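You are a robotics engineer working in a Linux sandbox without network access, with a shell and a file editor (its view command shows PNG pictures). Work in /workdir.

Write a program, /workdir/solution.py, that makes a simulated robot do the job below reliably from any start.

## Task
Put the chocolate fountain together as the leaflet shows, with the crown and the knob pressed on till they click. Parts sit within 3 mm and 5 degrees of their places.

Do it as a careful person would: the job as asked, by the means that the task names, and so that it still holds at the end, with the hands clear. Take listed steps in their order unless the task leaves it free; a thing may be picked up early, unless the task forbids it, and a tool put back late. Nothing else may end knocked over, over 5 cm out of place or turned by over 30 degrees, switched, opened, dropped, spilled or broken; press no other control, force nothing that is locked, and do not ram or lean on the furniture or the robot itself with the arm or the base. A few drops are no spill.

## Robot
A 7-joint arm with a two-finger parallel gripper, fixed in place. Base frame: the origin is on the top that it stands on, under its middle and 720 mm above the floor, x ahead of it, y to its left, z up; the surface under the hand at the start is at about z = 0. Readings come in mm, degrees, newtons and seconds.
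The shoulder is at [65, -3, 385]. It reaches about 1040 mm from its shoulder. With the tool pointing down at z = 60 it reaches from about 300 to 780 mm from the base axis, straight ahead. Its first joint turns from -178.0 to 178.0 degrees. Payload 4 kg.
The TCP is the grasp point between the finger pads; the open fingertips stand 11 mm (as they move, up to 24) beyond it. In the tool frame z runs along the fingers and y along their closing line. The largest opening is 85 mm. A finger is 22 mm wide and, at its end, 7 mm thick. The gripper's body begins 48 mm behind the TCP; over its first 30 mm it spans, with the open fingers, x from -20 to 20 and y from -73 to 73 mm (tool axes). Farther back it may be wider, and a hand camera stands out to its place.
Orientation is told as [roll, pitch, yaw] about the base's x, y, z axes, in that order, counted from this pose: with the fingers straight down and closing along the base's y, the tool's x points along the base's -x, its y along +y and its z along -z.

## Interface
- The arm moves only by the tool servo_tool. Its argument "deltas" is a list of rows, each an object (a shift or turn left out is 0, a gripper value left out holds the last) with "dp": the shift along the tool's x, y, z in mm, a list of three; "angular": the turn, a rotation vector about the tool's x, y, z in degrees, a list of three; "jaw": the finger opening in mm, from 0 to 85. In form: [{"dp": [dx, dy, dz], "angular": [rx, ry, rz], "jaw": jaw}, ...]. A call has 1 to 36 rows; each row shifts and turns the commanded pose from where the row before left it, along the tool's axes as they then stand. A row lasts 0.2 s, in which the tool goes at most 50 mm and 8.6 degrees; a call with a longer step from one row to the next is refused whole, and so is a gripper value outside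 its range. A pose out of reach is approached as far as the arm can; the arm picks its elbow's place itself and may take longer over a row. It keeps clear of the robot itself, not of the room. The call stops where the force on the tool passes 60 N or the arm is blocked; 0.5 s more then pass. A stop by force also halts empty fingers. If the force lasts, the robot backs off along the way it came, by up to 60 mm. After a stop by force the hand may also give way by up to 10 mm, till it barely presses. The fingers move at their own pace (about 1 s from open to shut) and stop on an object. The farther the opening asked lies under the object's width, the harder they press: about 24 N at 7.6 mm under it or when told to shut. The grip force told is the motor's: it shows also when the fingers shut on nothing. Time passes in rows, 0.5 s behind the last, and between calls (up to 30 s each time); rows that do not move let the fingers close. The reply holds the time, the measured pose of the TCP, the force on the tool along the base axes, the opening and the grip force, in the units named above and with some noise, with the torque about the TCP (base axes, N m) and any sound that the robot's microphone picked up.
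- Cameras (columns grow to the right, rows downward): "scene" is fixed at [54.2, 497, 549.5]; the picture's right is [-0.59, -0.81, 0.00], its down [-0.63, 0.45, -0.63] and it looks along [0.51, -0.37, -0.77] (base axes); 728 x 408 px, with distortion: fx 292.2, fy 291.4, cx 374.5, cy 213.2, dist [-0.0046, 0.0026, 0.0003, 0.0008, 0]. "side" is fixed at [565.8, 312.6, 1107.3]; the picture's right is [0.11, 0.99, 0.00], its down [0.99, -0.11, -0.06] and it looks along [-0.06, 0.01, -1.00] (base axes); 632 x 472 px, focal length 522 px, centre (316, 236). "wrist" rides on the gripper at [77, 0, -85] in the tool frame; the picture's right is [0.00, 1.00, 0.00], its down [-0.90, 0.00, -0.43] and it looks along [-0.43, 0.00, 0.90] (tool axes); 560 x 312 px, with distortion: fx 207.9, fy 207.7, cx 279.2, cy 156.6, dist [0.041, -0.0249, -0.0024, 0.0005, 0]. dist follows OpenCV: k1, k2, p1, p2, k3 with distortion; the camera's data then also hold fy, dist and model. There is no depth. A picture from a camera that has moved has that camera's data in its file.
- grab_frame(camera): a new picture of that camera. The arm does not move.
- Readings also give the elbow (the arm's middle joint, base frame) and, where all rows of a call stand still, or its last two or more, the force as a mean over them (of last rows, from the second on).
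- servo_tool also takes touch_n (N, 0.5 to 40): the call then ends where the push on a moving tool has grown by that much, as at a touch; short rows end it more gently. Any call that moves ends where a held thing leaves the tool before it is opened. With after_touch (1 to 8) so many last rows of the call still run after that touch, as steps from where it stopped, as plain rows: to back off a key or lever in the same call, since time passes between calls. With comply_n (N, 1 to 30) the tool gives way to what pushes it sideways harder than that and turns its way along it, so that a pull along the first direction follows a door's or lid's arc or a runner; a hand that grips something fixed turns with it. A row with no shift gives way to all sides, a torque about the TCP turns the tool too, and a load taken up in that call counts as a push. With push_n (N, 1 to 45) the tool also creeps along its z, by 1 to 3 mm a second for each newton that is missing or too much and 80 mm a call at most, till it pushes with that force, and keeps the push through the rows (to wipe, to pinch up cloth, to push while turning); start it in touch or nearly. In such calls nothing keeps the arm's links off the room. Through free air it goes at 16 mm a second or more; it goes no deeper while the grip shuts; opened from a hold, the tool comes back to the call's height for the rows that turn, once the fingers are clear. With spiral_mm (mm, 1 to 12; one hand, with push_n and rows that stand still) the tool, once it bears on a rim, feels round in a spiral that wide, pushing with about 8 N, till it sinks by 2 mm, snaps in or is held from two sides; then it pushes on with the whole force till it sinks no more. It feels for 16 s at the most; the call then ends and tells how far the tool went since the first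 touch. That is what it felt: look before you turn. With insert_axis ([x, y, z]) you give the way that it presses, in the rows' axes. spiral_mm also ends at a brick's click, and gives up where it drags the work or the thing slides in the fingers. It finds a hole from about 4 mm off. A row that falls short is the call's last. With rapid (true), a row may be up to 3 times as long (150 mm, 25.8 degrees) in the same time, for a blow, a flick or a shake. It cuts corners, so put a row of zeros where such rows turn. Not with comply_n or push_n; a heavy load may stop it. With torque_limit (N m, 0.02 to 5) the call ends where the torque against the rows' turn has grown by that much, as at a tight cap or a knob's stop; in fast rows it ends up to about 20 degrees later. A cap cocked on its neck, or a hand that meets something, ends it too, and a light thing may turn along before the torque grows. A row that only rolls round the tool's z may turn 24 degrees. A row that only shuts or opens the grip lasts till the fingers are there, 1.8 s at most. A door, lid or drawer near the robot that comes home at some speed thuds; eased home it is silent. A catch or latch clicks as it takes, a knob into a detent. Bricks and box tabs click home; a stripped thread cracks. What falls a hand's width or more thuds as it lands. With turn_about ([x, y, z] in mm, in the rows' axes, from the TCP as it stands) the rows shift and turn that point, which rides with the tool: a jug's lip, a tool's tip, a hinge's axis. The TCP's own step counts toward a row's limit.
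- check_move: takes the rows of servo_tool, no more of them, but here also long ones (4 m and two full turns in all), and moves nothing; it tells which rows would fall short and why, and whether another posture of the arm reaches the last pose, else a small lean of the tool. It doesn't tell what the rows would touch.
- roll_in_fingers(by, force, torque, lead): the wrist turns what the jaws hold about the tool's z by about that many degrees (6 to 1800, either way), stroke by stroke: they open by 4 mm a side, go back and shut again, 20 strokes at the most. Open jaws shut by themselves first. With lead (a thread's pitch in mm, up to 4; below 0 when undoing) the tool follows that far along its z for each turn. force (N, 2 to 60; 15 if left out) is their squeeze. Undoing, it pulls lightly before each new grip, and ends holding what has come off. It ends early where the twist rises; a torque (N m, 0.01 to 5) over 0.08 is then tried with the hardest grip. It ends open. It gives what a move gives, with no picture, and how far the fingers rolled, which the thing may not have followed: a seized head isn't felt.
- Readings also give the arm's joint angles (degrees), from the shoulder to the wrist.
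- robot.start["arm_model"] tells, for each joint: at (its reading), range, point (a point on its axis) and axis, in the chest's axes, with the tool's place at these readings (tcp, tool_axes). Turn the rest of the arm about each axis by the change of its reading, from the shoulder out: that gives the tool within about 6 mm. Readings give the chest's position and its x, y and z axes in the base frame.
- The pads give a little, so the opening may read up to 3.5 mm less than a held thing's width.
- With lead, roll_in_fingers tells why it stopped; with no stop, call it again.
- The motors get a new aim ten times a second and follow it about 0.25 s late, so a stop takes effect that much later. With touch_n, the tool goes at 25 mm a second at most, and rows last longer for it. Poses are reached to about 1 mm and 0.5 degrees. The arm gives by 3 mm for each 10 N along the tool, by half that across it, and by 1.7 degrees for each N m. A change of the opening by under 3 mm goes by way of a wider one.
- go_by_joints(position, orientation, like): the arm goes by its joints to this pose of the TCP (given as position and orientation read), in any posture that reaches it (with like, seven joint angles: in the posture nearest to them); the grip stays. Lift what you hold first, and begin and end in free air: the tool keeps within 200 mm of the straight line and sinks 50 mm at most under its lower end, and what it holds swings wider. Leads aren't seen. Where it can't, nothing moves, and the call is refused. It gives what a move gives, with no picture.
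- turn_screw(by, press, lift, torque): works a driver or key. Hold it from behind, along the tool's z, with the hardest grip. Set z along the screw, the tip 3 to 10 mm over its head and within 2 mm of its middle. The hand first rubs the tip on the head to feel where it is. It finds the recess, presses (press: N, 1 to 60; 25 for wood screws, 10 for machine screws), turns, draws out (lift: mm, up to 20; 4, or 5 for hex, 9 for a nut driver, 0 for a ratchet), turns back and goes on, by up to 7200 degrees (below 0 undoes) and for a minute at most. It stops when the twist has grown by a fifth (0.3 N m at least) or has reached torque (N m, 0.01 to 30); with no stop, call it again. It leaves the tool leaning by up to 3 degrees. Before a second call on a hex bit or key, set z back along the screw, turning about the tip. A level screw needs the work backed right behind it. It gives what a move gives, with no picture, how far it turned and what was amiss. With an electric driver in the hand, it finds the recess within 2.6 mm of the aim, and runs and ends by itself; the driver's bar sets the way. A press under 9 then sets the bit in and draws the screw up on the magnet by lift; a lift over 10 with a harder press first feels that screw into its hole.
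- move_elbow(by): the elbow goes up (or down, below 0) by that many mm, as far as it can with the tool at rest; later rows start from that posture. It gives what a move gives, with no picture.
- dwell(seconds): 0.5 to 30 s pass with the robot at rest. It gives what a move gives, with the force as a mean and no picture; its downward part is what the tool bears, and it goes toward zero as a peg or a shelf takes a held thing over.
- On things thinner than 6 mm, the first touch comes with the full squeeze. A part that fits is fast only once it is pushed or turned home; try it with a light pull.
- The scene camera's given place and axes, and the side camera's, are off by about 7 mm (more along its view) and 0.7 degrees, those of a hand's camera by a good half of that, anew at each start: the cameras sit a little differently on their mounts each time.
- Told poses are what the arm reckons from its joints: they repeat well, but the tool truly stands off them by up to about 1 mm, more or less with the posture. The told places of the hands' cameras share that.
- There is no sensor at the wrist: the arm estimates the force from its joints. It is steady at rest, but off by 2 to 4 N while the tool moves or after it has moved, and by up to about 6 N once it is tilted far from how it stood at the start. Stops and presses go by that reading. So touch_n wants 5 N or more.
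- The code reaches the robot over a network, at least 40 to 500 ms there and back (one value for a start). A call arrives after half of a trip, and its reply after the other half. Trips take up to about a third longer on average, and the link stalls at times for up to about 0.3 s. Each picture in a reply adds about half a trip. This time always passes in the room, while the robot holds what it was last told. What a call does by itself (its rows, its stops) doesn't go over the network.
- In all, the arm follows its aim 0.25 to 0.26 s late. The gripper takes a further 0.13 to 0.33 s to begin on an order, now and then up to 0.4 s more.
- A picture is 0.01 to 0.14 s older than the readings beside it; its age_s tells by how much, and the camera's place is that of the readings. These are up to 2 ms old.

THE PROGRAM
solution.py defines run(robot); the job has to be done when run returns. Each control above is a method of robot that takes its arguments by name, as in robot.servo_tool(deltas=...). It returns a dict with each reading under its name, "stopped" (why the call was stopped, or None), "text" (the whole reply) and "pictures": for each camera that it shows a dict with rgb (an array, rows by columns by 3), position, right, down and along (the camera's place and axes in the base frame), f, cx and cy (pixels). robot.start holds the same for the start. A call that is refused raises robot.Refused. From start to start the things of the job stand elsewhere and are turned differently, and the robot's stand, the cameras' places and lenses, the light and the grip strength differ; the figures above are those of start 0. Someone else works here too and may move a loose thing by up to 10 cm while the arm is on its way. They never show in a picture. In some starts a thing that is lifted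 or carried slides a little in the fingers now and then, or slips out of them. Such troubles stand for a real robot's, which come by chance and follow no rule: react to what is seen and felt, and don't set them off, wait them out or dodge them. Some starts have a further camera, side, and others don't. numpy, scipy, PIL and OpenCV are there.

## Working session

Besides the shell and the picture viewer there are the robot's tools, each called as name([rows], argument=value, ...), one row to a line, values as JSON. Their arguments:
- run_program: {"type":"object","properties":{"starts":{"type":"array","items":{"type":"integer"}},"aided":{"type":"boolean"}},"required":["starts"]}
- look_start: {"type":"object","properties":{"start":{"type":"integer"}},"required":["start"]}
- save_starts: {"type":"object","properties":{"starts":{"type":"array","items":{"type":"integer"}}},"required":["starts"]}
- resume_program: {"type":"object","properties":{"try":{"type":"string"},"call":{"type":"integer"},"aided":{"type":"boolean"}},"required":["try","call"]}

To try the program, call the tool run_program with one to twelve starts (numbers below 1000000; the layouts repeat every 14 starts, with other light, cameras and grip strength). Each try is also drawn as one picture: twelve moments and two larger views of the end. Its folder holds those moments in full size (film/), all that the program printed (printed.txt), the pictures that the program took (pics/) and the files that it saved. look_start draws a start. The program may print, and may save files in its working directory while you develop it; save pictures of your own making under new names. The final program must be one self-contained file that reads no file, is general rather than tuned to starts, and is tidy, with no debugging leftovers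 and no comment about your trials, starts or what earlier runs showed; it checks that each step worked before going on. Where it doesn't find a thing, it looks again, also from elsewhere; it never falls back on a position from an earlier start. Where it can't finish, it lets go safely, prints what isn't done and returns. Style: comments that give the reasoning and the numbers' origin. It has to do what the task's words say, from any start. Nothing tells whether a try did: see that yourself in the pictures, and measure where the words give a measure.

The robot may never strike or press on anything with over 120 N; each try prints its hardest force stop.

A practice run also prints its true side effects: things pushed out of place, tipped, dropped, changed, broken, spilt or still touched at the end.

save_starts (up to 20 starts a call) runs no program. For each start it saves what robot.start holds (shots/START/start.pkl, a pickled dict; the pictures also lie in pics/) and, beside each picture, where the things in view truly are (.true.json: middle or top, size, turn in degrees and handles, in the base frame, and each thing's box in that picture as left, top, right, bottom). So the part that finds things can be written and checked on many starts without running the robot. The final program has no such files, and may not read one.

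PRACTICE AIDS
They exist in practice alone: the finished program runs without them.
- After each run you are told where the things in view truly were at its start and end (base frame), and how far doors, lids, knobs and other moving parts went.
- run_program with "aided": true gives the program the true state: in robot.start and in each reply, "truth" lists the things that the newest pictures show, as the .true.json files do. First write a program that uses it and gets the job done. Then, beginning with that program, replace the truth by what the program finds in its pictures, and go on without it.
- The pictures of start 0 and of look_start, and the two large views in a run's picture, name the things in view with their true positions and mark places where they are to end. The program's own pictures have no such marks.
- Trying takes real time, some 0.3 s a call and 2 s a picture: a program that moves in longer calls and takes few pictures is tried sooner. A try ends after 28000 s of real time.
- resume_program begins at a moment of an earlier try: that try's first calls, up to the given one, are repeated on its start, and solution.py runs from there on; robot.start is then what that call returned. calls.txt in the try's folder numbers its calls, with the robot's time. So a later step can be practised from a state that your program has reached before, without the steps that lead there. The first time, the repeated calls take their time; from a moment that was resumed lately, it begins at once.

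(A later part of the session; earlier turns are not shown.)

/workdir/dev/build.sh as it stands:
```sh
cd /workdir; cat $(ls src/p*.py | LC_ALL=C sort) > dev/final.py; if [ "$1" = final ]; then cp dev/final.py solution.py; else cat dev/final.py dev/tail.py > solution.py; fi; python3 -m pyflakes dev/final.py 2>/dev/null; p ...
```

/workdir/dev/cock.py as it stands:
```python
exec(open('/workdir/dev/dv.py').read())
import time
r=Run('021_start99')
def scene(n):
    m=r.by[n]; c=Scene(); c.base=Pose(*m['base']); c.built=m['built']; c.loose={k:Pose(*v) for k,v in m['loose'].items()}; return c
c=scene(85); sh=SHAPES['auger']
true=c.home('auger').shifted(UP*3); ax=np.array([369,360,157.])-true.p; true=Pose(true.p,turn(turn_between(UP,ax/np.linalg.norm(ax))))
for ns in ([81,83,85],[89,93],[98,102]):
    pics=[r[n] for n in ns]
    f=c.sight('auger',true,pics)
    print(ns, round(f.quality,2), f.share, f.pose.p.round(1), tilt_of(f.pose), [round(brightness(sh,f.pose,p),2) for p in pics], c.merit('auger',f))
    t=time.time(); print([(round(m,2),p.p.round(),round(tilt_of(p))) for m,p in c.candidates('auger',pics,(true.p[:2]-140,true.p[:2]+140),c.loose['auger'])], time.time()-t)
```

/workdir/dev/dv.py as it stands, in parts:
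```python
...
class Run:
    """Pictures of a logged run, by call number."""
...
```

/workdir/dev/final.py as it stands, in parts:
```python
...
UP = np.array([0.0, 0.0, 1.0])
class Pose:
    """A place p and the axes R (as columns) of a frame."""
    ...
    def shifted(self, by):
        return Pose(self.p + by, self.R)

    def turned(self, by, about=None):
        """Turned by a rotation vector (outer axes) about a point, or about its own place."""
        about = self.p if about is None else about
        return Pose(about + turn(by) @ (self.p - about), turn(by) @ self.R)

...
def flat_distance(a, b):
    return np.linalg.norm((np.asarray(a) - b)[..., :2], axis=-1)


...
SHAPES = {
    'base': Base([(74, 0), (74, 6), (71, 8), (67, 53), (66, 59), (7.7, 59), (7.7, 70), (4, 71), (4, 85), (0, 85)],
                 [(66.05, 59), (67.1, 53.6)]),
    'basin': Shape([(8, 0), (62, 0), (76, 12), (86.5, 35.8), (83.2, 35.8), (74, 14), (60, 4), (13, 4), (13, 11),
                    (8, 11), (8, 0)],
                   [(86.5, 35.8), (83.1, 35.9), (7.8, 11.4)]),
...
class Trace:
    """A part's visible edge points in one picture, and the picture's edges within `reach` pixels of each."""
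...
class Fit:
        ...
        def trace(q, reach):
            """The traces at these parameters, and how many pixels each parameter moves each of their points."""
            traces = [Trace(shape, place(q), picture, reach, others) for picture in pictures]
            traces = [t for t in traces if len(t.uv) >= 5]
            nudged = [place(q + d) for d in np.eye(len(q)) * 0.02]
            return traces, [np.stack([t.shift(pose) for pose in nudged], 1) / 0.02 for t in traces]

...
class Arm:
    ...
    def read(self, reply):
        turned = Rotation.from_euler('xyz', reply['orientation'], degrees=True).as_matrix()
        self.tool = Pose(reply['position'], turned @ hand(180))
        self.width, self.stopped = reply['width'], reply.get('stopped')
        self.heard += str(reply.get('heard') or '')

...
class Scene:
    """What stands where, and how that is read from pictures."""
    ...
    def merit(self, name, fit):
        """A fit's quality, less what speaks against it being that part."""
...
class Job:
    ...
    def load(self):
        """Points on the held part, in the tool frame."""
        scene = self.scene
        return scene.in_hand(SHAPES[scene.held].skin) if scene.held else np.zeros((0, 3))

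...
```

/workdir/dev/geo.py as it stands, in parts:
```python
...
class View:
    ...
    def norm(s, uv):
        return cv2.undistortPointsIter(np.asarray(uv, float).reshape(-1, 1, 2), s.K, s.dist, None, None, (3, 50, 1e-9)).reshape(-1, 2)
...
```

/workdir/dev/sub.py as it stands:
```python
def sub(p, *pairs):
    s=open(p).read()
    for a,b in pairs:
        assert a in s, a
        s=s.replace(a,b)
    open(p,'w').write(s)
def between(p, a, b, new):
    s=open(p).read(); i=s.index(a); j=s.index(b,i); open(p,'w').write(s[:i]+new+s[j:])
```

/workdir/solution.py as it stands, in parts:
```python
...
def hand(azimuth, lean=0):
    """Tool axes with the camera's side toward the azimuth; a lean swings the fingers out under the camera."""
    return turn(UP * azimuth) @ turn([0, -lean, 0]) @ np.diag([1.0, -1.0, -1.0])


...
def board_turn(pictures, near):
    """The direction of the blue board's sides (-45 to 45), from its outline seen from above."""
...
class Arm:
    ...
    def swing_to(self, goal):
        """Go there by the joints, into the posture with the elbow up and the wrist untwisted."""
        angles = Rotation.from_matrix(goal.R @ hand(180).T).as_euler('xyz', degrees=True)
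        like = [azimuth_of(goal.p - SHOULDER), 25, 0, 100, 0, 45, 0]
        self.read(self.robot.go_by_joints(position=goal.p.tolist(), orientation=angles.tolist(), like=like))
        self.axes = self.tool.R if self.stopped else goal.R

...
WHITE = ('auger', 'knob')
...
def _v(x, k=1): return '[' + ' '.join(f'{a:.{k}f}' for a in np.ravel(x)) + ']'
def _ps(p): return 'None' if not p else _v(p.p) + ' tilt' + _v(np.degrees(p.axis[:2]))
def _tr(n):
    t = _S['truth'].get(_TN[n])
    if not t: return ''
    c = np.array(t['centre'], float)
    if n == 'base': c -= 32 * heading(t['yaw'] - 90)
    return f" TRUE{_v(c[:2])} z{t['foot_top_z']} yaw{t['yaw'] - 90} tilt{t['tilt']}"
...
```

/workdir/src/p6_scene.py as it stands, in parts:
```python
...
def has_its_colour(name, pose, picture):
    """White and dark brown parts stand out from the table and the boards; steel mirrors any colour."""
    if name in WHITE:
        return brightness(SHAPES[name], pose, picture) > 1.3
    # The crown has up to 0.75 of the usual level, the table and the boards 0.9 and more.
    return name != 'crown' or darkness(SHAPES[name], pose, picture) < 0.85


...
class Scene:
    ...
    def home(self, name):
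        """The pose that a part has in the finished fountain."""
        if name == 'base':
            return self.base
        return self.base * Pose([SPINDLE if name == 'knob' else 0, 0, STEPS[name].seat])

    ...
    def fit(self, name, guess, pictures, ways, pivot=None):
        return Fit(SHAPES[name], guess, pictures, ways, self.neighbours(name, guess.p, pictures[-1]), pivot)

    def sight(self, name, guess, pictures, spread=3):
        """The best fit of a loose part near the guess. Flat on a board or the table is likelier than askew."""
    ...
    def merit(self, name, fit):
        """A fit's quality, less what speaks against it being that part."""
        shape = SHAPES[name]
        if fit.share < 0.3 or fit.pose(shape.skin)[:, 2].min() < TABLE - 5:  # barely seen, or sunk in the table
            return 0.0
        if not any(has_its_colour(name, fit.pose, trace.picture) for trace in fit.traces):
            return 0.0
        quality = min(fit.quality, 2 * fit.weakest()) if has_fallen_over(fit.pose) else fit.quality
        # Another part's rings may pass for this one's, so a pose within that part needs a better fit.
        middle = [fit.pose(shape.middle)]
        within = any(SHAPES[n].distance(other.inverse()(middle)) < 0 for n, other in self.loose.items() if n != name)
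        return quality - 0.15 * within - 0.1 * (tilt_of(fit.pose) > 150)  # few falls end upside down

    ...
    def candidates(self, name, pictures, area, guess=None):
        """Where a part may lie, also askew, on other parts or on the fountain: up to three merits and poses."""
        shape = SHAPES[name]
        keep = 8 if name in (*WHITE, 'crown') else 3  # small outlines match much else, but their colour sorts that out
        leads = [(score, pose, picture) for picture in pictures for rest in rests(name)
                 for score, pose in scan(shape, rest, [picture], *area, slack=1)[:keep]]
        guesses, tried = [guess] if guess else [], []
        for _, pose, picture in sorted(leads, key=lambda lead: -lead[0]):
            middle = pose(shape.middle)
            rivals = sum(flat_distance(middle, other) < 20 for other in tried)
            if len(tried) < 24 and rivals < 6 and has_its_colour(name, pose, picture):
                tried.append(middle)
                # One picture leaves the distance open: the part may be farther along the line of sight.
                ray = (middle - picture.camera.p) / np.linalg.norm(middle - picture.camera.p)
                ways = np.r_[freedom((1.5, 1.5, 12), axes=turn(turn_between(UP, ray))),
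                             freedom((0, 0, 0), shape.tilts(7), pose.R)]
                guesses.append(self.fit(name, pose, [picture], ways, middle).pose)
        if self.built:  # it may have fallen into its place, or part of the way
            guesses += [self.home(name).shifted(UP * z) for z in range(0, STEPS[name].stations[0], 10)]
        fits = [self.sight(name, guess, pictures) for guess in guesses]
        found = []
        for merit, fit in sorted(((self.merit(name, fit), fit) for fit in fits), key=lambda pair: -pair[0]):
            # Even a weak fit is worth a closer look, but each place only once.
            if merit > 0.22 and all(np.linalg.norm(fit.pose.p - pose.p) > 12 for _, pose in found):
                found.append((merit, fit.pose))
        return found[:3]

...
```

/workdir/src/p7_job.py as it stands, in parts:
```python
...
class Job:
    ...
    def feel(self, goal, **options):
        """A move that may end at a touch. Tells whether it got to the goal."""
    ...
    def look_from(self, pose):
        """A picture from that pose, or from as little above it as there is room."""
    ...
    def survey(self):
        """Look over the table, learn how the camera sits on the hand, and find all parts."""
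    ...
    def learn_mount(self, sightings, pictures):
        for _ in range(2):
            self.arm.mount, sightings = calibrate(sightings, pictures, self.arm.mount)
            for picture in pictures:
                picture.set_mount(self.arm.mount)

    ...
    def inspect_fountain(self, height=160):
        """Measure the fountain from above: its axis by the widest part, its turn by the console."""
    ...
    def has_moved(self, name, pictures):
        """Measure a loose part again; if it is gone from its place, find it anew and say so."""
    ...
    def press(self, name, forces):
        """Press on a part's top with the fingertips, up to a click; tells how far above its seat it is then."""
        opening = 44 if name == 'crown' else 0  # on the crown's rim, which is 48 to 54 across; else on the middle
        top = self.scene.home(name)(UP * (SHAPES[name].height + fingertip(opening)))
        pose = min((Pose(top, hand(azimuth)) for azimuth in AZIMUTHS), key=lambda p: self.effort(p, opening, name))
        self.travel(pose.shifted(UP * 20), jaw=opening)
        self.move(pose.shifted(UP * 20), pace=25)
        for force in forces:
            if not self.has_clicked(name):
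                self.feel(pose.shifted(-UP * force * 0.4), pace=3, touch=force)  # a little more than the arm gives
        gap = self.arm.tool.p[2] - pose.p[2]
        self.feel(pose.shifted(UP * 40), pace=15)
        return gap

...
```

```bash
cd /workdir && cat > /tmp/e3.py <<'P'
exec(open('/workdir/dev/sub.py').read())
sub('/workdir/src/p6_scene.py',
('''        if not any(has_its_colour(name, fit.pose, trace.picture) for trace in fit.traces):
            return 0.0
''','''        # On the shaft the auger is seen against the basin, which may shine as bright as it is.
        on_shaft = name == 'auger' and self.built and np.linalg.norm(fit.pose.p - self.home(name).p) < 15
        if not (on_shaft or any(has_its_colour(name, fit.pose, trace.picture) for trace in fit.traces)):
            return 0.0
'''),
('''        fits = [self.sight(name, guess, pictures) for guess in guesses]
''','''        if self.built and name == 'auger':  # its socket may also catch on the shaft and hold it aslant
            slants = range(-18, 19, 6)
            guesses += [self.home(name).shifted(UP * 3).turned([x, y, 0]) for x in slants for y in slants]
        fits = [self.sight(name, guess, pictures) for guess in guesses]
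'''))
P
python3 /tmp/e3.py; python3 dev/cock.py; grep -l "the auger slipped\|auger: laid down" runs/*/printed.txt
```

```text
[81, 83, 85] 0.53 1.0 [382.7 378.2  76.3] 15.969359407305735 [0.0, np.float32(1.09), 0.0] 0.5300993390362676
[(np.float64(0.52), array([383., 378.,  75.]), 17), (np.float64(0.35), array([297., 300.,  14.]), 33), (np.float64(0.29), array([273., 277.,  15.]), 34)] 37.088887214660645
[89, 93] 0.53 1.0 [382.8 378.1  76.2] 16.00774694317487 [np.float32(1.01), np.float32(0.91)] 0.5270611127172818
[(np.float64(0.52), array([383., 378.,  76.]), 16), (np.float64(0.35), array([226., 489.,  16.]), 37), (np.float64(0.23), array([355., 269.,  10.]), 32)] 29.127628803253174
[98, 102] 0.55 1.0 [382.7 378.3  76.2] 16.03023127986649 [np.float32(1.06), np.float32(0.99)] 0.5532171388372293
[(np.float64(0.45), array([383., 379.,  74.]), 16), (np.float64(0.3), array([224., 472.,  11.]), 36)] 28.060132265090942
runs/016_start47/printed.txt
runs/017_start44/printed.txt
runs/018_start61/printed.txt
runs/018_start62/printed.txt
runs/018_start63/printed.txt
runs/018_start64/printed.txt
runs/018_start65/printed.txt
runs/018_start66/printed.txt
runs/018_start67/printed.txt
runs/018_start69/printed.txt
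runs/019_start70/printed.txt
runs/019_start71/printed.txt
runs/019_start72/printed.txt
runs/019_start73/printed.txt
runs/019_start74/printed.txt
runs/019_start75/printed.txt
runs/019_start76/printed.txt
runs/019_start77/printed.txt
runs/019_start78/printed.txt
runs/019_start79/printed.txt
runs/019_start80/printed.txt
runs/019_start81/printed.txt
runs/020_start88/printed.txt
runs/020_start90/printed.txt
runs/020_start92/printed.txt
runs/020_start93/printed.txt
```

```bash
cd /workdir && cat > dev/cock2.py <<'P'
exec(open('/workdir/dev/dv.py').read())
for d in ['016_start47','017_start44','018_start61','018_start62','018_start64','018_start66','019_start70','019_start72','019_start75','019_start78','020_start88','020_start90','020_start92']:
    r=Run(d); ns=[n for n in sorted(r.by) if r.by[n]['built']==['basin'] and not r.by[n]['held']]
    out=[]
    for a,b in zip(ns,ns[1:]):
        if b-a>5 or len(out)>=3: continue
        m=r.by[b]; c=Scene(); c.base=Pose(*m['base']); c.built=m['built']; c.loose={k:Pose(*v) for k,v in m['loose'].items()}
        pics=[r[a],r[b]]; h=c.home('auger')
        t=pics[1].truth.get('fountain auger')
        if t and flat_distance(t['centre'],h.p)<30: continue
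        if min(Trace(SHAPES['auger'],h,p,0).share for p in pics)<0.3: continue
        g=[h.shifted(UP*3).turned([x,y,0]) for x in range(-18,19,6) for y in range(-18,19,6)]
        out.append(round(max(c.merit('auger',c.sight('auger',x,pics)) for x in g),2))
    print(d,out,flush=True)
P
timeout 560 python3 dev/cock2.py
```

```text
016_start47 [np.float64(0.19), np.float64(0.21), np.float64(0.17)]
017_start44 [np.float64(0.24), np.float64(0.18), np.float64(0.18)]
018_start61 [np.float64(0.24), np.float64(0.2), np.float64(0.23)]
018_start62 [np.float64(0.3), np.float64(0.21), np.float64(0.19)]
018_start64 [np.float64(0.2), np.float64(0.2), np.float64(0.2)]
018_start66 [np.float64(0.19), np.float64(0.18), np.float64(0.16)]
019_start70 [np.float64(0.24), np.float64(0.21), np.float64(0.23)]
019_start72 [np.float64(0.21), np.float64(0.17), np.float64(0.2)]Traceback (most recent call last):
  File "/workdir/dev/cock2.py", line 3, in <module>
    r=Run(d); ns=[n for n in sorted(r.by) if r.by[n]['built']==['basin'] and not r.by[n]['held']]
  File "<string>", line 54, in __init__
AssertionError: (235, 236)
```

```bash
cd /workdir && bash dev/build.sh final && awk 'length>120{print FILENAME": "FNR": "length}' solution.py; sed -n '/^# -* poses of the hand/,$p' solution.py | sed -n '1,330p'
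```

```text
1484 dev/final.py
# ---------------------------------------------------------------------- poses of the hand

AZIMUTHS = range(-150, 210, 10)  # the turns of the hand about the vertical that are chosen from


def viewpoint(target, azimuth, lean, distance):
    """The tool pose at which the camera looks at the target from that distance."""
    R = hand(azimuth, lean)
    return Pose(target - R @ CAMERA(UP * distance), R)


@dataclass
class Way:
    """A way to take a part: the hand's azimuth and lean, and the height and width of the place that it grips."""
    azimuth: float
    lean: float
    hold: float
    width: float
    cost: float = 0

    def grip(self, part):
        """The tool pose that takes a part at that pose."""
        R = hand(self.azimuth, self.lean)
        if has_fallen_over(part):  # with the fingertips 2 mm past its axis
            return Pose(part(UP * self.hold) - R @ UP * (fingertip(self.width) - 2), R)
        # A leaning hand takes the part with the lower corner of its pads, 7 mm from their middle.
        grip = Pose(UP * self.hold - R @ [-7 * (self.lean > 30), 0, fingertip(self.width)], R)
        return Pose(part.p, turn(turn_between(UP, part.axis))) * grip


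def ways_to_take(name, pose):
    step = STEPS[name]
    if not has_fallen_over(pose):
        return [Way(azimuth, step.lean, step.hold, step.width) for azimuth in AZIMUTHS]
    # Across its axis, and as nearly from its top end as the table allows: then it can be turned upright.
    tops = AZIMUTHS if tilt_of(pose) > 150 else [azimuth_of(pose.axis)]
    _, places = ON_ITS_SIDE[name]
    return [Way(top + azimuth, lean, *place, cost + 150 * rank) for top in tops for rank, place in enumerate(places)
            for azimuth, lean, cost in ((180, 45, 0), (0, -25, 10), (180, 20, 30), (0, 0, 30))]


def holding(in_hand, place, azimuth):
    """The tool pose that holds a part upright with its underside at that place."""
    R = hand(azimuth)
    R = turn(turn_between(R @ in_hand.axis, UP)) @ R
    return Pose(place - R @ in_hand.p, R)


def backed_off(grip, by):
    """A grip's pose drawn back upward in the plane of the pads, so that they pass along the part."""
    way = UP - grip.R[:, 1] * grip.R[2, 1]
    return grip.shifted(by * way / np.linalg.norm(way))


def elbow_room(pose):
    """How near the wrist comes to the shoulder at this pose or on the way up from it."""
    x, y, z = pose(-UP * WRIST) - SHOULDER
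    return np.linalg.norm([x, y, max(z, 0)])


def strain(pose):
    """A cost for a wrist that is much twisted, or near the ends of its reach (240 to 735 mm from the shoulder)."""
    wrist = pose(-UP * WRIST) - SHOULDER
    twist = wrap(azimuth_of(-pose.R[:, 1]) - 90 - azimuth_of(wrist))
    beyond = max(np.linalg.norm(wrist) - 690, 270 - elbow_room(pose), 0)
    return (beyond / 2.5) ** 2 + (twist / 25) ** 2 + (max(abs(twist) - 100, 0) / 2) ** 2


def poses_along(route):
    return [a.turned(s * turn_from(a.R, b.R)).shifted(s * (b.p - a.p))
            for a, b in zip(route, route[1:]) for s in np.linspace(0, 1, 20)]


# ---------------------------------------------------------------------- the job

TWISTS = (9, -9, 18, -18, 27, -27, 36, -36, 45)  # a quarter turn, in steps of the play of the auger's square socket
PLAY = 18      # the fingers open this much wider than a part, to pass it on both sides
CARRYING = 18  # mm a row, or 90 mm a second: slow enough that a tall part which slips out may land on its feet
TOUCH = 7      # the least rise that the force reading, which errs by 2 to 4 N in motion, tells for sure
BUMP = 10      # the same with more margin, for moves that should meet nothing


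class Job:
    def __init__(self, robot):
        self.arm, self.scene = Arm(robot), Scene()
        self.mishaps = (Trouble, robot.Refused)
        self.rack = {}       # where each part stood at first: flat and free once it is taken
        self.board = 0.0     # the direction of the blue board, and so of the square peg that the auger stands on
        self.way = None      # how the part in the fingers was taken,
        self.gripped = 0.0   # and the opening then

    # ------------------------------------------------------------------ getting about

    def feel(self, goal, **options):
        """A move that may end at a touch. Tells whether it got to the goal."""
        arm, scene = self.arm, self.scene
        arrived = arm.go(goal, **options)
        name = scene.held
        if name and ('left the tool' in (arm.stopped or '') or arm.width < self.gripped - 5):  # the pads give 3.5
            scene.loose[name], scene.held = Pose([*(arm.tool * scene.in_hand).p[:2], BOARD]), None
            arm.grip(self.gripped + PLAY)  # the fingers may have shut on the tower instead
            raise Trouble(f'the {name} slipped out of the fingers')
        if arrived and np.linalg.norm(goal.p - arm.tool.p) > 15:
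            raise Trouble('the arm fell short of its goal')
        return arrived

    def move(self, goal, **options):
        """A move through free air."""
        if not self.feel(goal, **options):
            raise Trouble(f'the arm was stopped: {self.arm.stopped}')

    def load(self):
        """Points on the held part, in the tool frame."""
        scene = self.scene
        return scene.in_hand(SHAPES[scene.held].skin) if scene.held else np.zeros((0, 3))

    def raised(self, pose, height=CLEAR - 12):
        """The pose, lifted till the hand and its load are above that height: by default, above the crown's top."""
        lowest = min(pose(np.r_[HAND_BODY, self.load()])[:, 2].min(), pose.p[2] - 25)
        return pose.shifted(UP * max(height - lowest, 0))

    def effort(self, pose, opening, but=None):
        """A cost for a pose of the hand that is cramped, or hard to reach."""
        return self.scene.crowding(pose, opening, but) + strain(pose) + strain(self.raised(pose))

    def route(self, goal, height=CLEAR - 12):
        """Up, across and not down again. The hand turns the way that keeps the last joint off its stops."""
        start, goal = self.raised(self.arm.tool, height), self.raised(goal, height)
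        headings = []
        for pose in (start, goal):
            bearing = azimuth_of(pose.p - SHOULDER)
            headings.append(bearing + wrap(azimuth_of(-pose.R[:, 1]) - 90 - bearing))
        route = [start, goal]
        if abs(headings[1] - headings[0]) > 160:  # in one piece, the turn might go the other way round
            route.insert(1, Pose((start.p + goal.p) / 2, turn(UP * (headings[1] - headings[0]) / 2) @ start.R))
        if height < CLEAR + 100 and min(map(elbow_room, poses_along(route))) < 260:  # it would fold the arm up
            return self.route(goal, height + 20)
        return route

    def carrying_route(self, goal):
        """The way for the held part: low over the table to beside the goal, and only there upward.

        A part that slips out from so low stays upright. The flat tiers do from any height, and the hand that
        leans over them has no room beside the fountain, so they go straight up.
        """
        def crowding(pose):
            return self.scene.crowding(pose, self.gripped, load=self.load())

        toward = azimuth_of(self.arm.tool.p - goal.p)
        spots = [goal.shifted(far * heading(toward + a)) for far in (70, 110, 150, 200) for a in (0, -25, 25, -50, 50)]
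        for height in (35, 55, 85) if STEPS[self.scene.held].lean < 30 else ():  # 35 clears the peg on the board
            for spot in spots:
                route = self.route(spot.shifted(-UP * spot.p[2]), height) + [spot, goal]
                allowed = min(crowding(route[0]), 50) + 1  # it may start as close as 8 mm to a neighbour
                if all(crowding(pose) < allowed for pose in poses_along(route)[::-1]):
                    return route
        return self.route(goal)

    def follow(self, route, pace, jaw=None):
        if route[0].p[2] > self.arm.tool.p[2] + 3:
            self.move(route[0], pace=pace)
        for pose in route[1:]:
            self.move(pose, pace=pace, jaw=jaw)

    def carry_to(self, poses, height):
        """Carry the held part to that height above the first of these poses that is in reach; tells its index."""
        for k, pose in enumerate(poses[:12]):
            route = self.carrying_route(pose.shifted(UP * height))
            if self.arm.reaches(route + [pose]):
                self.follow(route, CARRYING)
                return k
        raise Trouble(f'the place for the {self.scene.held} is out of reach')

    def travel(self, goal, jaw=None):
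        """Go to above the goal, over everything."""
        self.follow(self.route(goal), 48, jaw)  # a row goes 50 mm at most

    def unwind(self):
        """Straight moves wind the arm up toward its joints' stops: swing it, high up, into its plain posture."""
        self.arm.go(self.raised(self.arm.tool, CLEAR + 110))
        self.arm.swing_to(Pose([400, 300, 420], hand(40, 10)))

    def look_from(self, pose):
        """A picture from that pose, or from as little above it as there is room."""
        while self.scene.crowding(pose, 85, load=self.load()) and pose.p[2] < self.raised(pose).p[2]:
            pose = pose.shifted(UP * 20)
        self.travel(pose, jaw=None if self.scene.held else 85)
        if self.arm.tool.p[2] > pose.p[2] + 3 and not self.feel(pose, touch=BUMP):  # a lost part may be in the way
            self.move(self.arm.tool.shifted(UP * 30))
        return self.arm.look()

    # ------------------------------------------------------------------ finding things

    def survey(self):
        """Look over the table, learn how the camera sits on the hand, and find all parts."""
        arm, scene = self.arm, self.scene
        self.unwind()
        # Target, azimuth, lean and distance: the left, the middle and the right of the table, the ends twice.
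        views = [((410, 650, 20), 60, 30, 360), ((410, 650, 20), 130, 25, 360), ((400, 360, 40), 45, 10, 340),
                 ((440, 60, 20), 90, 0, 360), ((440, 60, 20), 0, 10, 400)]
        pictures = []
        for view in views:
            self.travel(viewpoint(*view), jaw=85)
            pictures.append(arm.look())
        # The large rings can be told apart even before the camera's place is known.
        rings = ('basin', 'largest tier', 'large tier', 'small tier')
        self.learn_mount([(SHAPES[name], pose) for name in rings
                          for _, pose in scan(SHAPES[name], Pose(UP * BOARD), pictures, *AREA, slack=4)[:1]], pictures)
        # Larger parts first: the places they take are then ruled out for the smaller ones.
        names = (*rings, 'base', 'tower', 'smallest tier', 'crown', 'knob', 'auger')
        missing = [name for name in names if not scene.search(name, pictures)]
        for name in sorted(missing, key=lambda n: -SHAPES[n].height):  # know the tall ones before going low
            if name == 'base' or not self.pick_out(name, pictures, AREA):
                self.look_for(name)
        self.board = board_turn(pictures, scene.loose['auger'].p)
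        self.rack = {**scene.loose, 'auger': scene.loose['basin']}  # the auger's own place has the peg in it
        # From afar a shift of the camera looks like a turn; close views with the hand turned part the two.
        pictures += [self.look_from(Pose(scene.loose['basin'].p + UP * 95, hand(a))) for a in (-75, 15, 105)]
        self.learn_mount([(SHAPES[name], pose) for name, pose in scene.loose.items() if name not in WHITE], pictures)

    def learn_mount(self, sightings, pictures):
        for _ in range(2):
            self.arm.mount, sightings = calibrate(sightings, pictures, self.arm.mount)
            for picture in pictures:
                picture.set_mount(self.arm.mount)

    def look_over(self, place, aside=0, twist=0):
        """A picture of a place on the table from high above, and from so many mm to the side."""
        place, bearing = place * [1, 1, 0], azimuth_of(place - SHOULDER)
        far = flat_distance(place, SHOULDER)
        pose = viewpoint(place, bearing + twist, np.clip((far - 450) / 10, 10, 35), 380)  # a lean lengthens the reach
        return self.look_from(self.raised(pose.shifted(heading(bearing + 90) * aside)))

    def look_closely(self, name, place):
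        """Two pictures of a part at that place, 90 mm apart and from 180 mm above it; none if that is out of reach."""
        shape = SHAPES[name]
        middle, distance = place(shape.middle), 180 + shape.height / 2
        # At a lean of 25 degrees the camera looks straight down.
        poses = [viewpoint(middle, azimuth, lean, distance) for lean in (25, 0) for azimuth in AZIMUTHS]
        pose = min(poses, key=lambda p: self.effort(p, 85))
        poses = [pose.shifted(pose.R[:, 1] * aside) for aside in (-45, 45)]
        if not self.arm.reaches(self.route(poses[0]) + [poses[0], *map(self.raised, poses), poses[1]]):
            return []
        return [self.look_from(pose) for pose in poses]

    def pick_out(self, name, pictures, area):
        """Seek a part in these far views, and go close to each likely place to make sure."""
        scene = self.scene
        if name == 'base':
            return scene.search_base(pictures, area)
        best = SURE
        for _, guess in scene.candidates(name, pictures, area, scene.loose.get(name)):
            middle, views = guess(SHAPES[name].middle)[:2], self.look_closely(name, guess)
            for merit, pose in scene.candidates(name, views, (middle - 20, middle + 20), guess) if views else ():
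                if merit > best:
                    best, scene.loose[name] = merit, pose
            if best > 0.55:  # no false fit is that good
                break
        return best > SURE

    def look_for(self, name, near=None):
        """Find a part that is not where it was: look round its last place, then over the whole table."""
        if near is not None:
            # Three views side by side, so that heights can be told. A part is moved or bounces 140 mm at most.
            pictures = [self.look_over(near, aside) for aside in (-110, 0, 110)]
            if self.pick_out(name, pictures, np.clip([near[:2] - 140, near[:2] + 140], *AREA)):
                return
        for twist in (25, -25):
            pictures = [self.look_over(np.array([430.0, y, 0]), twist=twist) for y in range(-20, 800, 150)]
            if self.pick_out(name, pictures, AREA):
                return
        raise Trouble(f'the {name} is nowhere to be seen')

    def inspect_fountain(self, height=160):
        """Measure the fountain from above: its axis by the widest part, its turn by the console."""
        scene = self.scene
        for _ in range(3):
            pictures = [self.look_from(Pose(scene.base([25, 0, height]), hand(scene.console)))]
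            if scene.sight_fountain('basin' if scene.built else 'base', pictures):
                scene.sight_fountain('base', pictures, spread=0.2)
                return
            self.look_for('base', scene.base.p)
        raise Trouble('the fountain is not to be seen from above')

    def has_moved(self, name, pictures):
        """Measure a loose part again; if it is gone from its place, find it anew and say so."""
        scene = self.scene
        before = scene.loose[name]
        fit = scene.sight(name, before, pictures[-1:])
        if fit.quality < SEEN - 0.1 * (len(pictures) > 1) or fit.share < 0.15:  # in the second, the fingers shade it
            self.look_for(name, before.p)
            return True
        scene.loose[name] = scene.sight(name, fit.pose, pictures, 1).pose if len(pictures) > 1 else fit.pose
        return flat_distance(fit.pose.p, before.p) > 8

    # ------------------------------------------------------------------ taking a part

    def placing_azimuths(self, name, way):
        """Round parts go on at any azimuth. The auger's square socket stands like the peg, and must meet the shaft."""
        if name != 'auger':
            return AZIMUTHS
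        return way.azimuth + wrap(self.scene.console - self.board, 90) + np.array([0, -90, 90])

    def placing_cost(self, name, in_hand, azimuth):
        scene, step = self.scene, STEPS[name]
        pose = holding(in_hand, scene.home(name).p, azimuth)
        cost = scene.crowding(pose, step.width + PLAY, name)
        cost += strain(pose) + strain(pose.shifted(UP * step.stations[0]))
        if name in ('basin', 'auger', 'knob'):  # keep the console in view: past the basin it shows only aslant
            cost += ((abs(wrap(azimuth - scene.console)) - 47 * (name == 'basin')) / 5) ** 2
        return cost

    def choose_way(self, name):
        """The way of taking a part that leaves most room and is within reach."""
        pose = self.scene.loose[name]

        def cost(way):
            grip = way.grip(pose)
            total = way.cost + self.effort(grip, way.width + PLAY, name)
            if name == 'auger' and not has_fallen_over(pose):
                in_hand = grip.inverse() * pose
                total += min(self.placing_cost(name, in_hand, a) for a in self.placing_azimuths(name, way))
            return total

        for way in sorted(ways_to_take(name, pose), key=cost)[:12]:
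            grip = way.grip(pose)
            # The blocks round the hand are up to 10 mm too large, which is a crowding of 900.
            if self.scene.crowding(grip, way.width + PLAY, name) < 900 and self.arm.reaches(self.route(grip) + [grip]):
                return way
        raise Trouble(f'the {name} is out of reach')
```

```bash
cd /workdir && python3 - <<'P'
import glob,re,pickle,numpy as np
# which things were moved by the other person, and when
for d in sorted(glob.glob('runs/01[4-9]_*')+glob.glob('runs/02*_*')):
    try: meta=pickle.load(open(d+'/meta.pkl','rb'))
    except Exception: continue
    last={}; touched=set(); out=[]
    for m in meta:
        if m['held']: touched.add(m['held'])
        for t in m['truth']:
            n=t['name'].replace('fountain ','').replace('chocolate ','').replace('control ','')
            c=np.array(t['centre'])
            if n in last and n not in touched and np.linalg.norm(c-last[n][0])>8 and not (n!='base' and c[2]>100): out.append(f"{n} {np.linalg.norm(c-last[n][0]):.0f}mm #{last[n][1]}-{m['n']}")
            last[n]=(c,m['n'])
    if out: print(d[5:], out)
print('recovered after nowhere:')
for f in sorted(glob.glob('runs/*/printed.txt')):
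    s=open(f).read()
    if 'nowhere' in s: print(f, s.count('nowhere'), 'Giving up' in s or 'FAILED' in s)
P
```

```text
014_start5 ['basin 22mm #131-133', 'basin 9mm #133-137']
015_start33 ['small tier 61mm #153-155']
015_start35 ['basin 80mm #36-46']
015_start36 ['basin 31mm #44-46']
015_start37 ['knob 50mm #222-224']
015_start38 ['smallest tier 40mm #195-197', 'smallest tier 34mm #197-200', 'crown 37mm #236-244', 'knob 11mm #267-277']
016_start38 ['smallest tier 13mm #176-184', 'smallest tier 117mm #206-214']
016_start40 ['crown 210mm #207-216']
016_start42 ['largest tier 33mm #136-144']
016_start44 ['crown 52mm #222-226']
016_start47 ['auger 179mm #59-67']
017_start42 ['smallest tier 68mm #186-192']
017_start44 ['auger 273mm #63-73']
017_start56 ['largest tier 46mm #110-116']
017_start58 ['largest tier 30mm #321-324']
018_start60 ['tower 212mm #91-104', 'knob 46mm #91-104', 'tower 212mm #128-144', 'crown 56mm #197-210', 'knob 44mm #285-304']
018_start61 ['auger 933mm #64-77', 'knob 12mm #64-77']
018_start62 ['auger 164mm #95-108']
018_start63 ['auger 256mm #61-74', 'auger 269mm #114-131']
018_start64 ['basin 29mm #12-15', 'auger 237mm #83-96', 'auger 125mm #132-148']
018_start65 ['auger 143mm #63-76', 'auger 92mm #363-379']
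018_start66 ['auger 252mm #62-75', 'auger 281mm #99-113']
018_start67 ['auger 267mm #62-75']
018_start69 ['auger 211mm #64-77', 'auger 181mm #101-115']
019_start70 ['auger 244mm #64-77']
019_start71 ['auger 238mm #62-75', 'auger 256mm #100-116', 'auger 34mm #136-138', 'auger 58mm #138-141']
019_start72 ['auger 236mm #62-75', 'auger 180mm #270-282', 'knob 498mm #502-515']
019_start73 ['auger 255mm #65-78', 'auger 30mm #112-129', 'crown 140mm #214-227']
019_start74 ['auger 649mm #63-76']
019_start75 ['auger 164mm #61-74', 'auger 106mm #99-117']
019_start76 ['auger 148mm #61-74', 'auger 97mm #424-441', 'auger 216mm #466-482']
019_start77 ['auger 245mm #63-76', 'crown 9mm #487-500']
019_start78 ['basin 30mm #12-15', 'auger 215mm #84-97', 'auger 108mm #155-171']
019_start79 ['auger 123mm #64-77']
019_start80 ['auger 125mm #62-75', 'knob 16mm #62-75', 'auger 169mm #202-219', 'knob 16mm #786-805']
019_start81 ['auger 211mm #64-77', 'auger 165mm #120-137', 'crown 23mm #222-235', 'crown 18mm #259-275', 'crown 12mm #299-314']
020_start88 ['auger 213mm #63-77', 'auger 151mm #102-120', 'auger 72mm #145-163']
020_start89 ['crown 293mm #261-272', 'crown 298mm #301-319', 'crown 12mm #343-359']
020_start90 ['basin 106mm #37-47', 'basin 8mm #72-82', 'basin 46mm #107-119', 'auger 78mm #170-184', 'auger 128mm #209-226', 'auger 71mm #251-269', 'crown 125mm #397-411', 'crown 102mm #435-452']
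020_start91 ['small tier 19mm #215-221', 'small tier 74mm #221-224']
020_start92 ['basin 50mm #12-15', 'auger 129mm #85-99', 'auger 69mm #142-159', 'auger 71mm #184-202', 'knob 103mm #356-369']
020_start93 ['basin 30mm #12-15', 'basin 81mm #58-68', 'auger 266mm #117-131', 'auger 173mm #174-191', 'auger 72mm #216-235', 'tower 263mm #320-331', 'crown 192mm #383-397', 'crown 195mm #421-443']
021_start102 ['largest tier 31mm #127-133']
021_start103 ['smallest tier 97mm #225-228']
021_start104 ['small tier 47mm #162-168', 'small tier 34mm #168-171']
021_start94 ['tower 313mm #122-131']
021_start95 ['base 27mm #23-27', 'base 43mm #27-30']
021_start96 ['base 68mm #45-51']
021_start97 ['large tier 64mm #161-167']
021_start98 ['large tier 66mm #171-174']
recovered after nowhere:
runs/013_start20/printed.txt 1 False
runs/013_start22/printed.txt 1 False
runs/013_start24/printed.txt 1 False
runs/013_start26/printed.txt 1 False
runs/013_start29/printed.txt 1 False
runs/013_start30/printed.txt 1 False
runs/015_start38/printed.txt 4 True
runs/017_start44/printed.txt 7 True
runs/018_start61/printed.txt 7 True
runs/018_start68/printed.txt 2 False
runs/019_start70/printed.txt 6 True
runs/019_start72/printed.txt 6 True
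runs/019_start74/printed.txt 7 True
runs/019_start77/printed.txt 2 False
runs/021_start99/printed.txt 9 True
```

```bash
cd /workdir && for d in 018_start64 019_start78 020_start92 020_start93; do echo $d; grep -E 'MOUNT|LOOK$|fit basin|LOOK_FOR|FETCH|GAP|PICKED' runs/$d/log.txt | head -26 | cut -c1-170; done
```

```text
018_start64
  #4 LOOK
  #6 LOOK
  #8 LOOK
  #10 LOOK
  #12 LOOK
MOUNT [-2.02 0.96 -4.62 0.02 0.34 -0.52]
      fit basin [10, 12] q0.64 n377 sh1.00 [362.3 52.9 8.4] tilt[0.2 0.4] d[-0.7 -2.1 0.4] TRUE[365.0 53.0] z[9.0, 45.0] yaw0.0 tilt0
      fit basin [10, 12] q0.64 n377 sh1.00 [362.4 53.1 8.2] tilt[0.0 0.0] d[-0.6 -1.9 0.2] TRUE[365.0 53.0] z[9.0, 45.0] yaw0.0 tilt0
      fit basin [10, 12] q0.45 n376 sh1.00 [360.9 51.5 -0.2] tilt[0.0 0.0] d[-2.1 -3.5 0.5] TRUE[365.0 53.0] z[9.0, 45.0] yaw0.0 tilt0
  #15 LOOK
  #19 LOOK
  #23 LOOK
MOUNT [-1.25 0.22 -4.02 -0.07 0.23 -0.55]
  #27 LOOK
FETCH basin
  #32 LOOK
  #34 LOOK
      fit basin [34] q0.12 n161 sh0.81 [362.7 51.1 8.2] tilt[1.6 -0.1] d[0.3 -2.0 0.1] TRUE[390.0 38.0] z[9.0, 45.0] yaw0.0 tilt0
      fit basin [34] q0.10 n160 sh0.80 [363.9 52.3 8.0] tilt[0.0 0.0] d[1.5 -0.8 -0.0] TRUE[390.0 38.0] z[9.0, 45.0] yaw0.0 tilt0
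      fit basin [34] q0.12 n163 sh0.82 [364.5 49.8 -0.7] tilt[0.0 0.0] d[2.1 -3.3 -0.0] TRUE[390.0 38.0] z[9.0, 45.0] yaw0.0 tilt0
LOOK_FOR basin
  #37 LOOK
  #39 LOOK
  #41 LOOK
  #44 LOOK
  #48 LOOK
019_start78
  #4 LOOK
  #6 LOOK
  #8 LOOK
  #10 LOOK
  #12 LOOK
MOUNT [0.13 -0.23 1.41 -0.06 0.18 -0.09]
      fit basin [10, 12] q0.82 n389 sh1.00 [364.9 53.6 8.2] tilt[0.2 0.1] d[-2.1 -1.4 0.2] TRUE[365.0 53.0] z[9.0, 45.0] yaw0.0 tilt0
      fit basin [10, 12] q0.82 n389 sh1.00 [365.0 53.7 8.2] tilt[0.0 0.0] d[-2.0 -1.3 0.2] TRUE[365.0 53.0] z[9.0, 45.0] yaw0.0 tilt0
      fit basin [10, 12] q0.54 n386 sh1.00 [362.8 52.1 -0.2] tilt[0.0 0.0] d[-4.2 -2.9 0.5] TRUE[365.0 53.0] z[9.0, 45.0] yaw0.0 tilt0
  #15 LOOK
  #19 LOOK
  #23 LOOK
MOUNT [0.02 -0.66 1.60 -0.11 0.16 -0.11]
  #27 LOOK
FETCH basin
  #32 LOOK
  #34 LOOK
      fit basin [34] q0.17 n162 sh0.81 [364.2 55.2 7.1] tilt[0.2 0.2] d[-0.8 1.5 -1.0] TRUE[379.0 27.0] z[9.0, 45.0] yaw-1.0 tilt0
      fit basin [34] q0.19 n165 sh0.82 [368.8 51.2 7.9] tilt[0.0 0.0] d[3.8 -2.5 -0.1] TRUE[379.0 27.0] z[9.0, 45.0] yaw-1.0 tilt0
      fit basin [34] q0.15 n164 sh0.82 [366.8 54.4 -0.6] tilt[0.0 0.0] d[1.8 0.7 0.1] TRUE[379.0 27.0] z[9.0, 45.0] yaw-1.0 tilt0
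LOOK_FOR basin
  #37 LOOK
  #39 LOOK
  #41 LOOK
  #45 LOOK
  #49 LOOK
020_start92
  #4 LOOK
  #6 LOOK
  #8 LOOK
  #10 LOOK
  #12 LOOK
MOUNT [-2.23 -0.35 -3.30 0.15 0.01 0.14]
      fit basin [10, 12] q0.73 n383 sh1.00 [364.5 53.6 8.1] tilt[0.5 0.0] d[-2.5 -1.4 0.1] TRUE[365.0 53.0] z[9.0, 45.0] yaw0.0 tilt0
      fit basin [10, 12] q0.74 n383 sh1.00 [364.8 53.6 8.1] tilt[0.0 0.0] d[-2.2 -1.4 0.1] TRUE[365.0 53.0] z[9.0, 45.0] yaw0.0 tilt0
      fit basin [10, 12] q0.52 n382 sh1.00 [363.2 51.8 -0.3] tilt[0.0 0.0] d[-3.8 -3.2 0.4] TRUE[365.0 53.0] z[9.0, 45.0] yaw0.0 tilt0
  #15 LOOK
  #19 LOOK
  #23 LOOK
MOUNT [-2.72 -1.24 -3.06 0.04 0.02 0.10]
  #27 LOOK
FETCH basin
  #32 LOOK
  #34 LOOK
      fit basin [34] q0.08 n160 sh0.80 [364.5 48.5 12.7] tilt[0.3 2.2] d[-0.3 -5.1 4.6] TRUE[362.0 103.0] z[9.0, 45.0] yaw0.0 tilt0
      fit basin [34] q0.06 n162 sh0.81 [364.8 54.1 8.0] tilt[0.0 0.0] d[0.0 0.5 -0.0] TRUE[362.0 103.0] z[9.0, 45.0] yaw0.0 tilt0
      fit basin [34] q0.04 n165 sh0.83 [365.4 53.7 -0.7] tilt[0.0 0.0] d[0.6 0.0 0.0] TRUE[362.0 103.0] z[9.0, 45.0] yaw0.0 tilt0
LOOK_FOR basin
  #37 LOOK
  #39 LOOK
  #41 LOOK
  #45 LOOK
  #49 LOOK
020_start93
  #4 LOOK
  #6 LOOK
  #8 LOOK
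  #10 LOOK
  #12 LOOK
MOUNT [0.42 2.21 11.02 -0.37 0.40 0.25]
      fit basin [10, 12] q0.87 n391 sh1.00 [358.5 54.0 8.8] tilt[-0.1 0.2] d[-0.5 -1.0 0.8] TRUE[359.0 54.0] z[9.0, 45.0] yaw3.0 tilt0
      fit basin [10, 12] q0.87 n390 sh1.00 [358.3 54.0 8.5] tilt[0.0 0.0] d[-0.7 -1.0 0.5] TRUE[359.0 54.0] z[9.0, 45.0] yaw3.0 tilt0
      fit basin [10, 12] q0.57 n389 sh1.00 [355.7 52.6 -0.2] tilt[0.0 0.0] d[-3.3 -2.4 0.5] TRUE[359.0 54.0] z[9.0, 45.0] yaw3.0 tilt0
  #15 LOOK
  #19 LOOK
  #23 LOOK
MOUNT [0.51 0.60 11.83 -0.60 0.35 0.19]
  #27 LOOK
FETCH basin
  #32 LOOK
  #34 LOOK
      fit basin [34] q0.12 n165 sh0.82 [358.8 55.0 11.1] tilt[-0.7 -0.3] d[0.5 1.0 2.5] TRUE[364.0 24.0] z[9.0, 45.0] yaw3.0 tilt0
      fit basin [34] q0.11 n164 sh0.81 [357.8 52.6 8.2] tilt[0.0 0.0] d[-0.6 -1.5 0.2] TRUE[364.0 24.0] z[9.0, 45.0] yaw3.0 tilt0
      fit basin [34] q0.09 n167 sh0.83 [358.8 53.9 -0.7] tilt[0.0 0.0] d[0.4 -0.1 -0.0] TRUE[364.0 24.0] z[9.0, 45.0] yaw3.0 tilt0
LOOK_FOR basin
  #37 LOOK
  #39 LOOK
  #41 LOOK
  #45 LOOK
  #49 LOOK
```

```bash
cd /workdir && cat > /tmp/e4.py <<'P'
exec(open('/workdir/dev/sub.py').read())
sub('/workdir/src/p7_job.py',
('''        self.board = board_turn(pictures, scene.loose['auger'].p)
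        self.rack = {**scene.loose, 'auger': scene.loose['basin']}  # the auger's own place has the peg in it
        # From afar a shift of the camera looks like a turn; close views with the hand turned part the two.
        pictures += [self.look_from(Pose(scene.loose['basin'].p + UP * 95, hand(a))) for a in (-75, 15, 105)]
        self.learn_mount([(SHAPES[name], pose) for name, pose in scene.loose.items() if name not in WHITE], pictures)
''','''        self.board = board_turn(pictures, scene.loose['auger'].p)
        self.rack = {**scene.loose, 'auger': scene.loose['basin']}  # the auger's own place has the peg in it
        # From afar a shift of the camera looks like a turn; close views with the hand turned tell the two apart.
        for _ in range(3):
            close = [self.look_from(Pose(scene.loose['basin'].p + UP * 95, hand(a))) for a in (-75, 15, 105)]
            if not any(self.has_moved('basin', [picture]) for picture in close):
                pictures += close
                break
        self.learn_mount([(SHAPES[name], pose) for name, pose in scene.loose.items() if name not in WHITE], pictures)
'''),
('''        """The way for the held part: low over the table to beside the goal, and only there upward.

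        A part that slips out from so low stays upright. The flat tiers do from any height, and the hand that
        leans over them has no room beside the fountain, so they go straight up.
''','''        """The way for the held part: low over the table to beside the goal, and only there upward.

        So it has little height to fall if the grip fails. The hand that leans over a tier has no room beside
        the fountain, so tiers go straight up; being flat, they hardly ever land on their back.
'''),
('''                self.feel(pose.shifted(-UP * force * 0.4)''','''                self.feel(pose.shifted(-UP * force * 0.4)'''),
('''        if arrived and np.linalg.norm(goal.p - arm.tool.p) > 15:
''','''        if arrived and np.linalg.norm(goal.p - arm.tool.p) > 15:  # more than it gives under the hardest press
'''),
('''        return flat_distance(fit.pose.p, before.p) > 8
''','''        return flat_distance(fit.pose.p, before.p) > 8  # about the room on each side of the open fingers
'''),
('''        self.arm.swing_to(Pose([400, 300, 420], hand(40, 10)))
''','''        self.arm.swing_to(Pose([400, 300, 420], hand(40, 10)))  # over the middle of the table
'''),
('''            if best > 0.55:  # no false fit is that good
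''','''            if best > 0.55:  # far beyond what chance edges give
'''),
)
P
python3 /tmp/e4.py && bash dev/build.sh && cat >> solution.py <<'P'
def _only(s):
    s.survey(); s.inspect_fountain(); print(_v(s.arm.mount, 2), _ps(s.scene.loose['basin']), _tr('basin'), _ps(s.scene.base), _tr('base'))
Job.run = _only
P
```

```text
1488 dev/final.py
```

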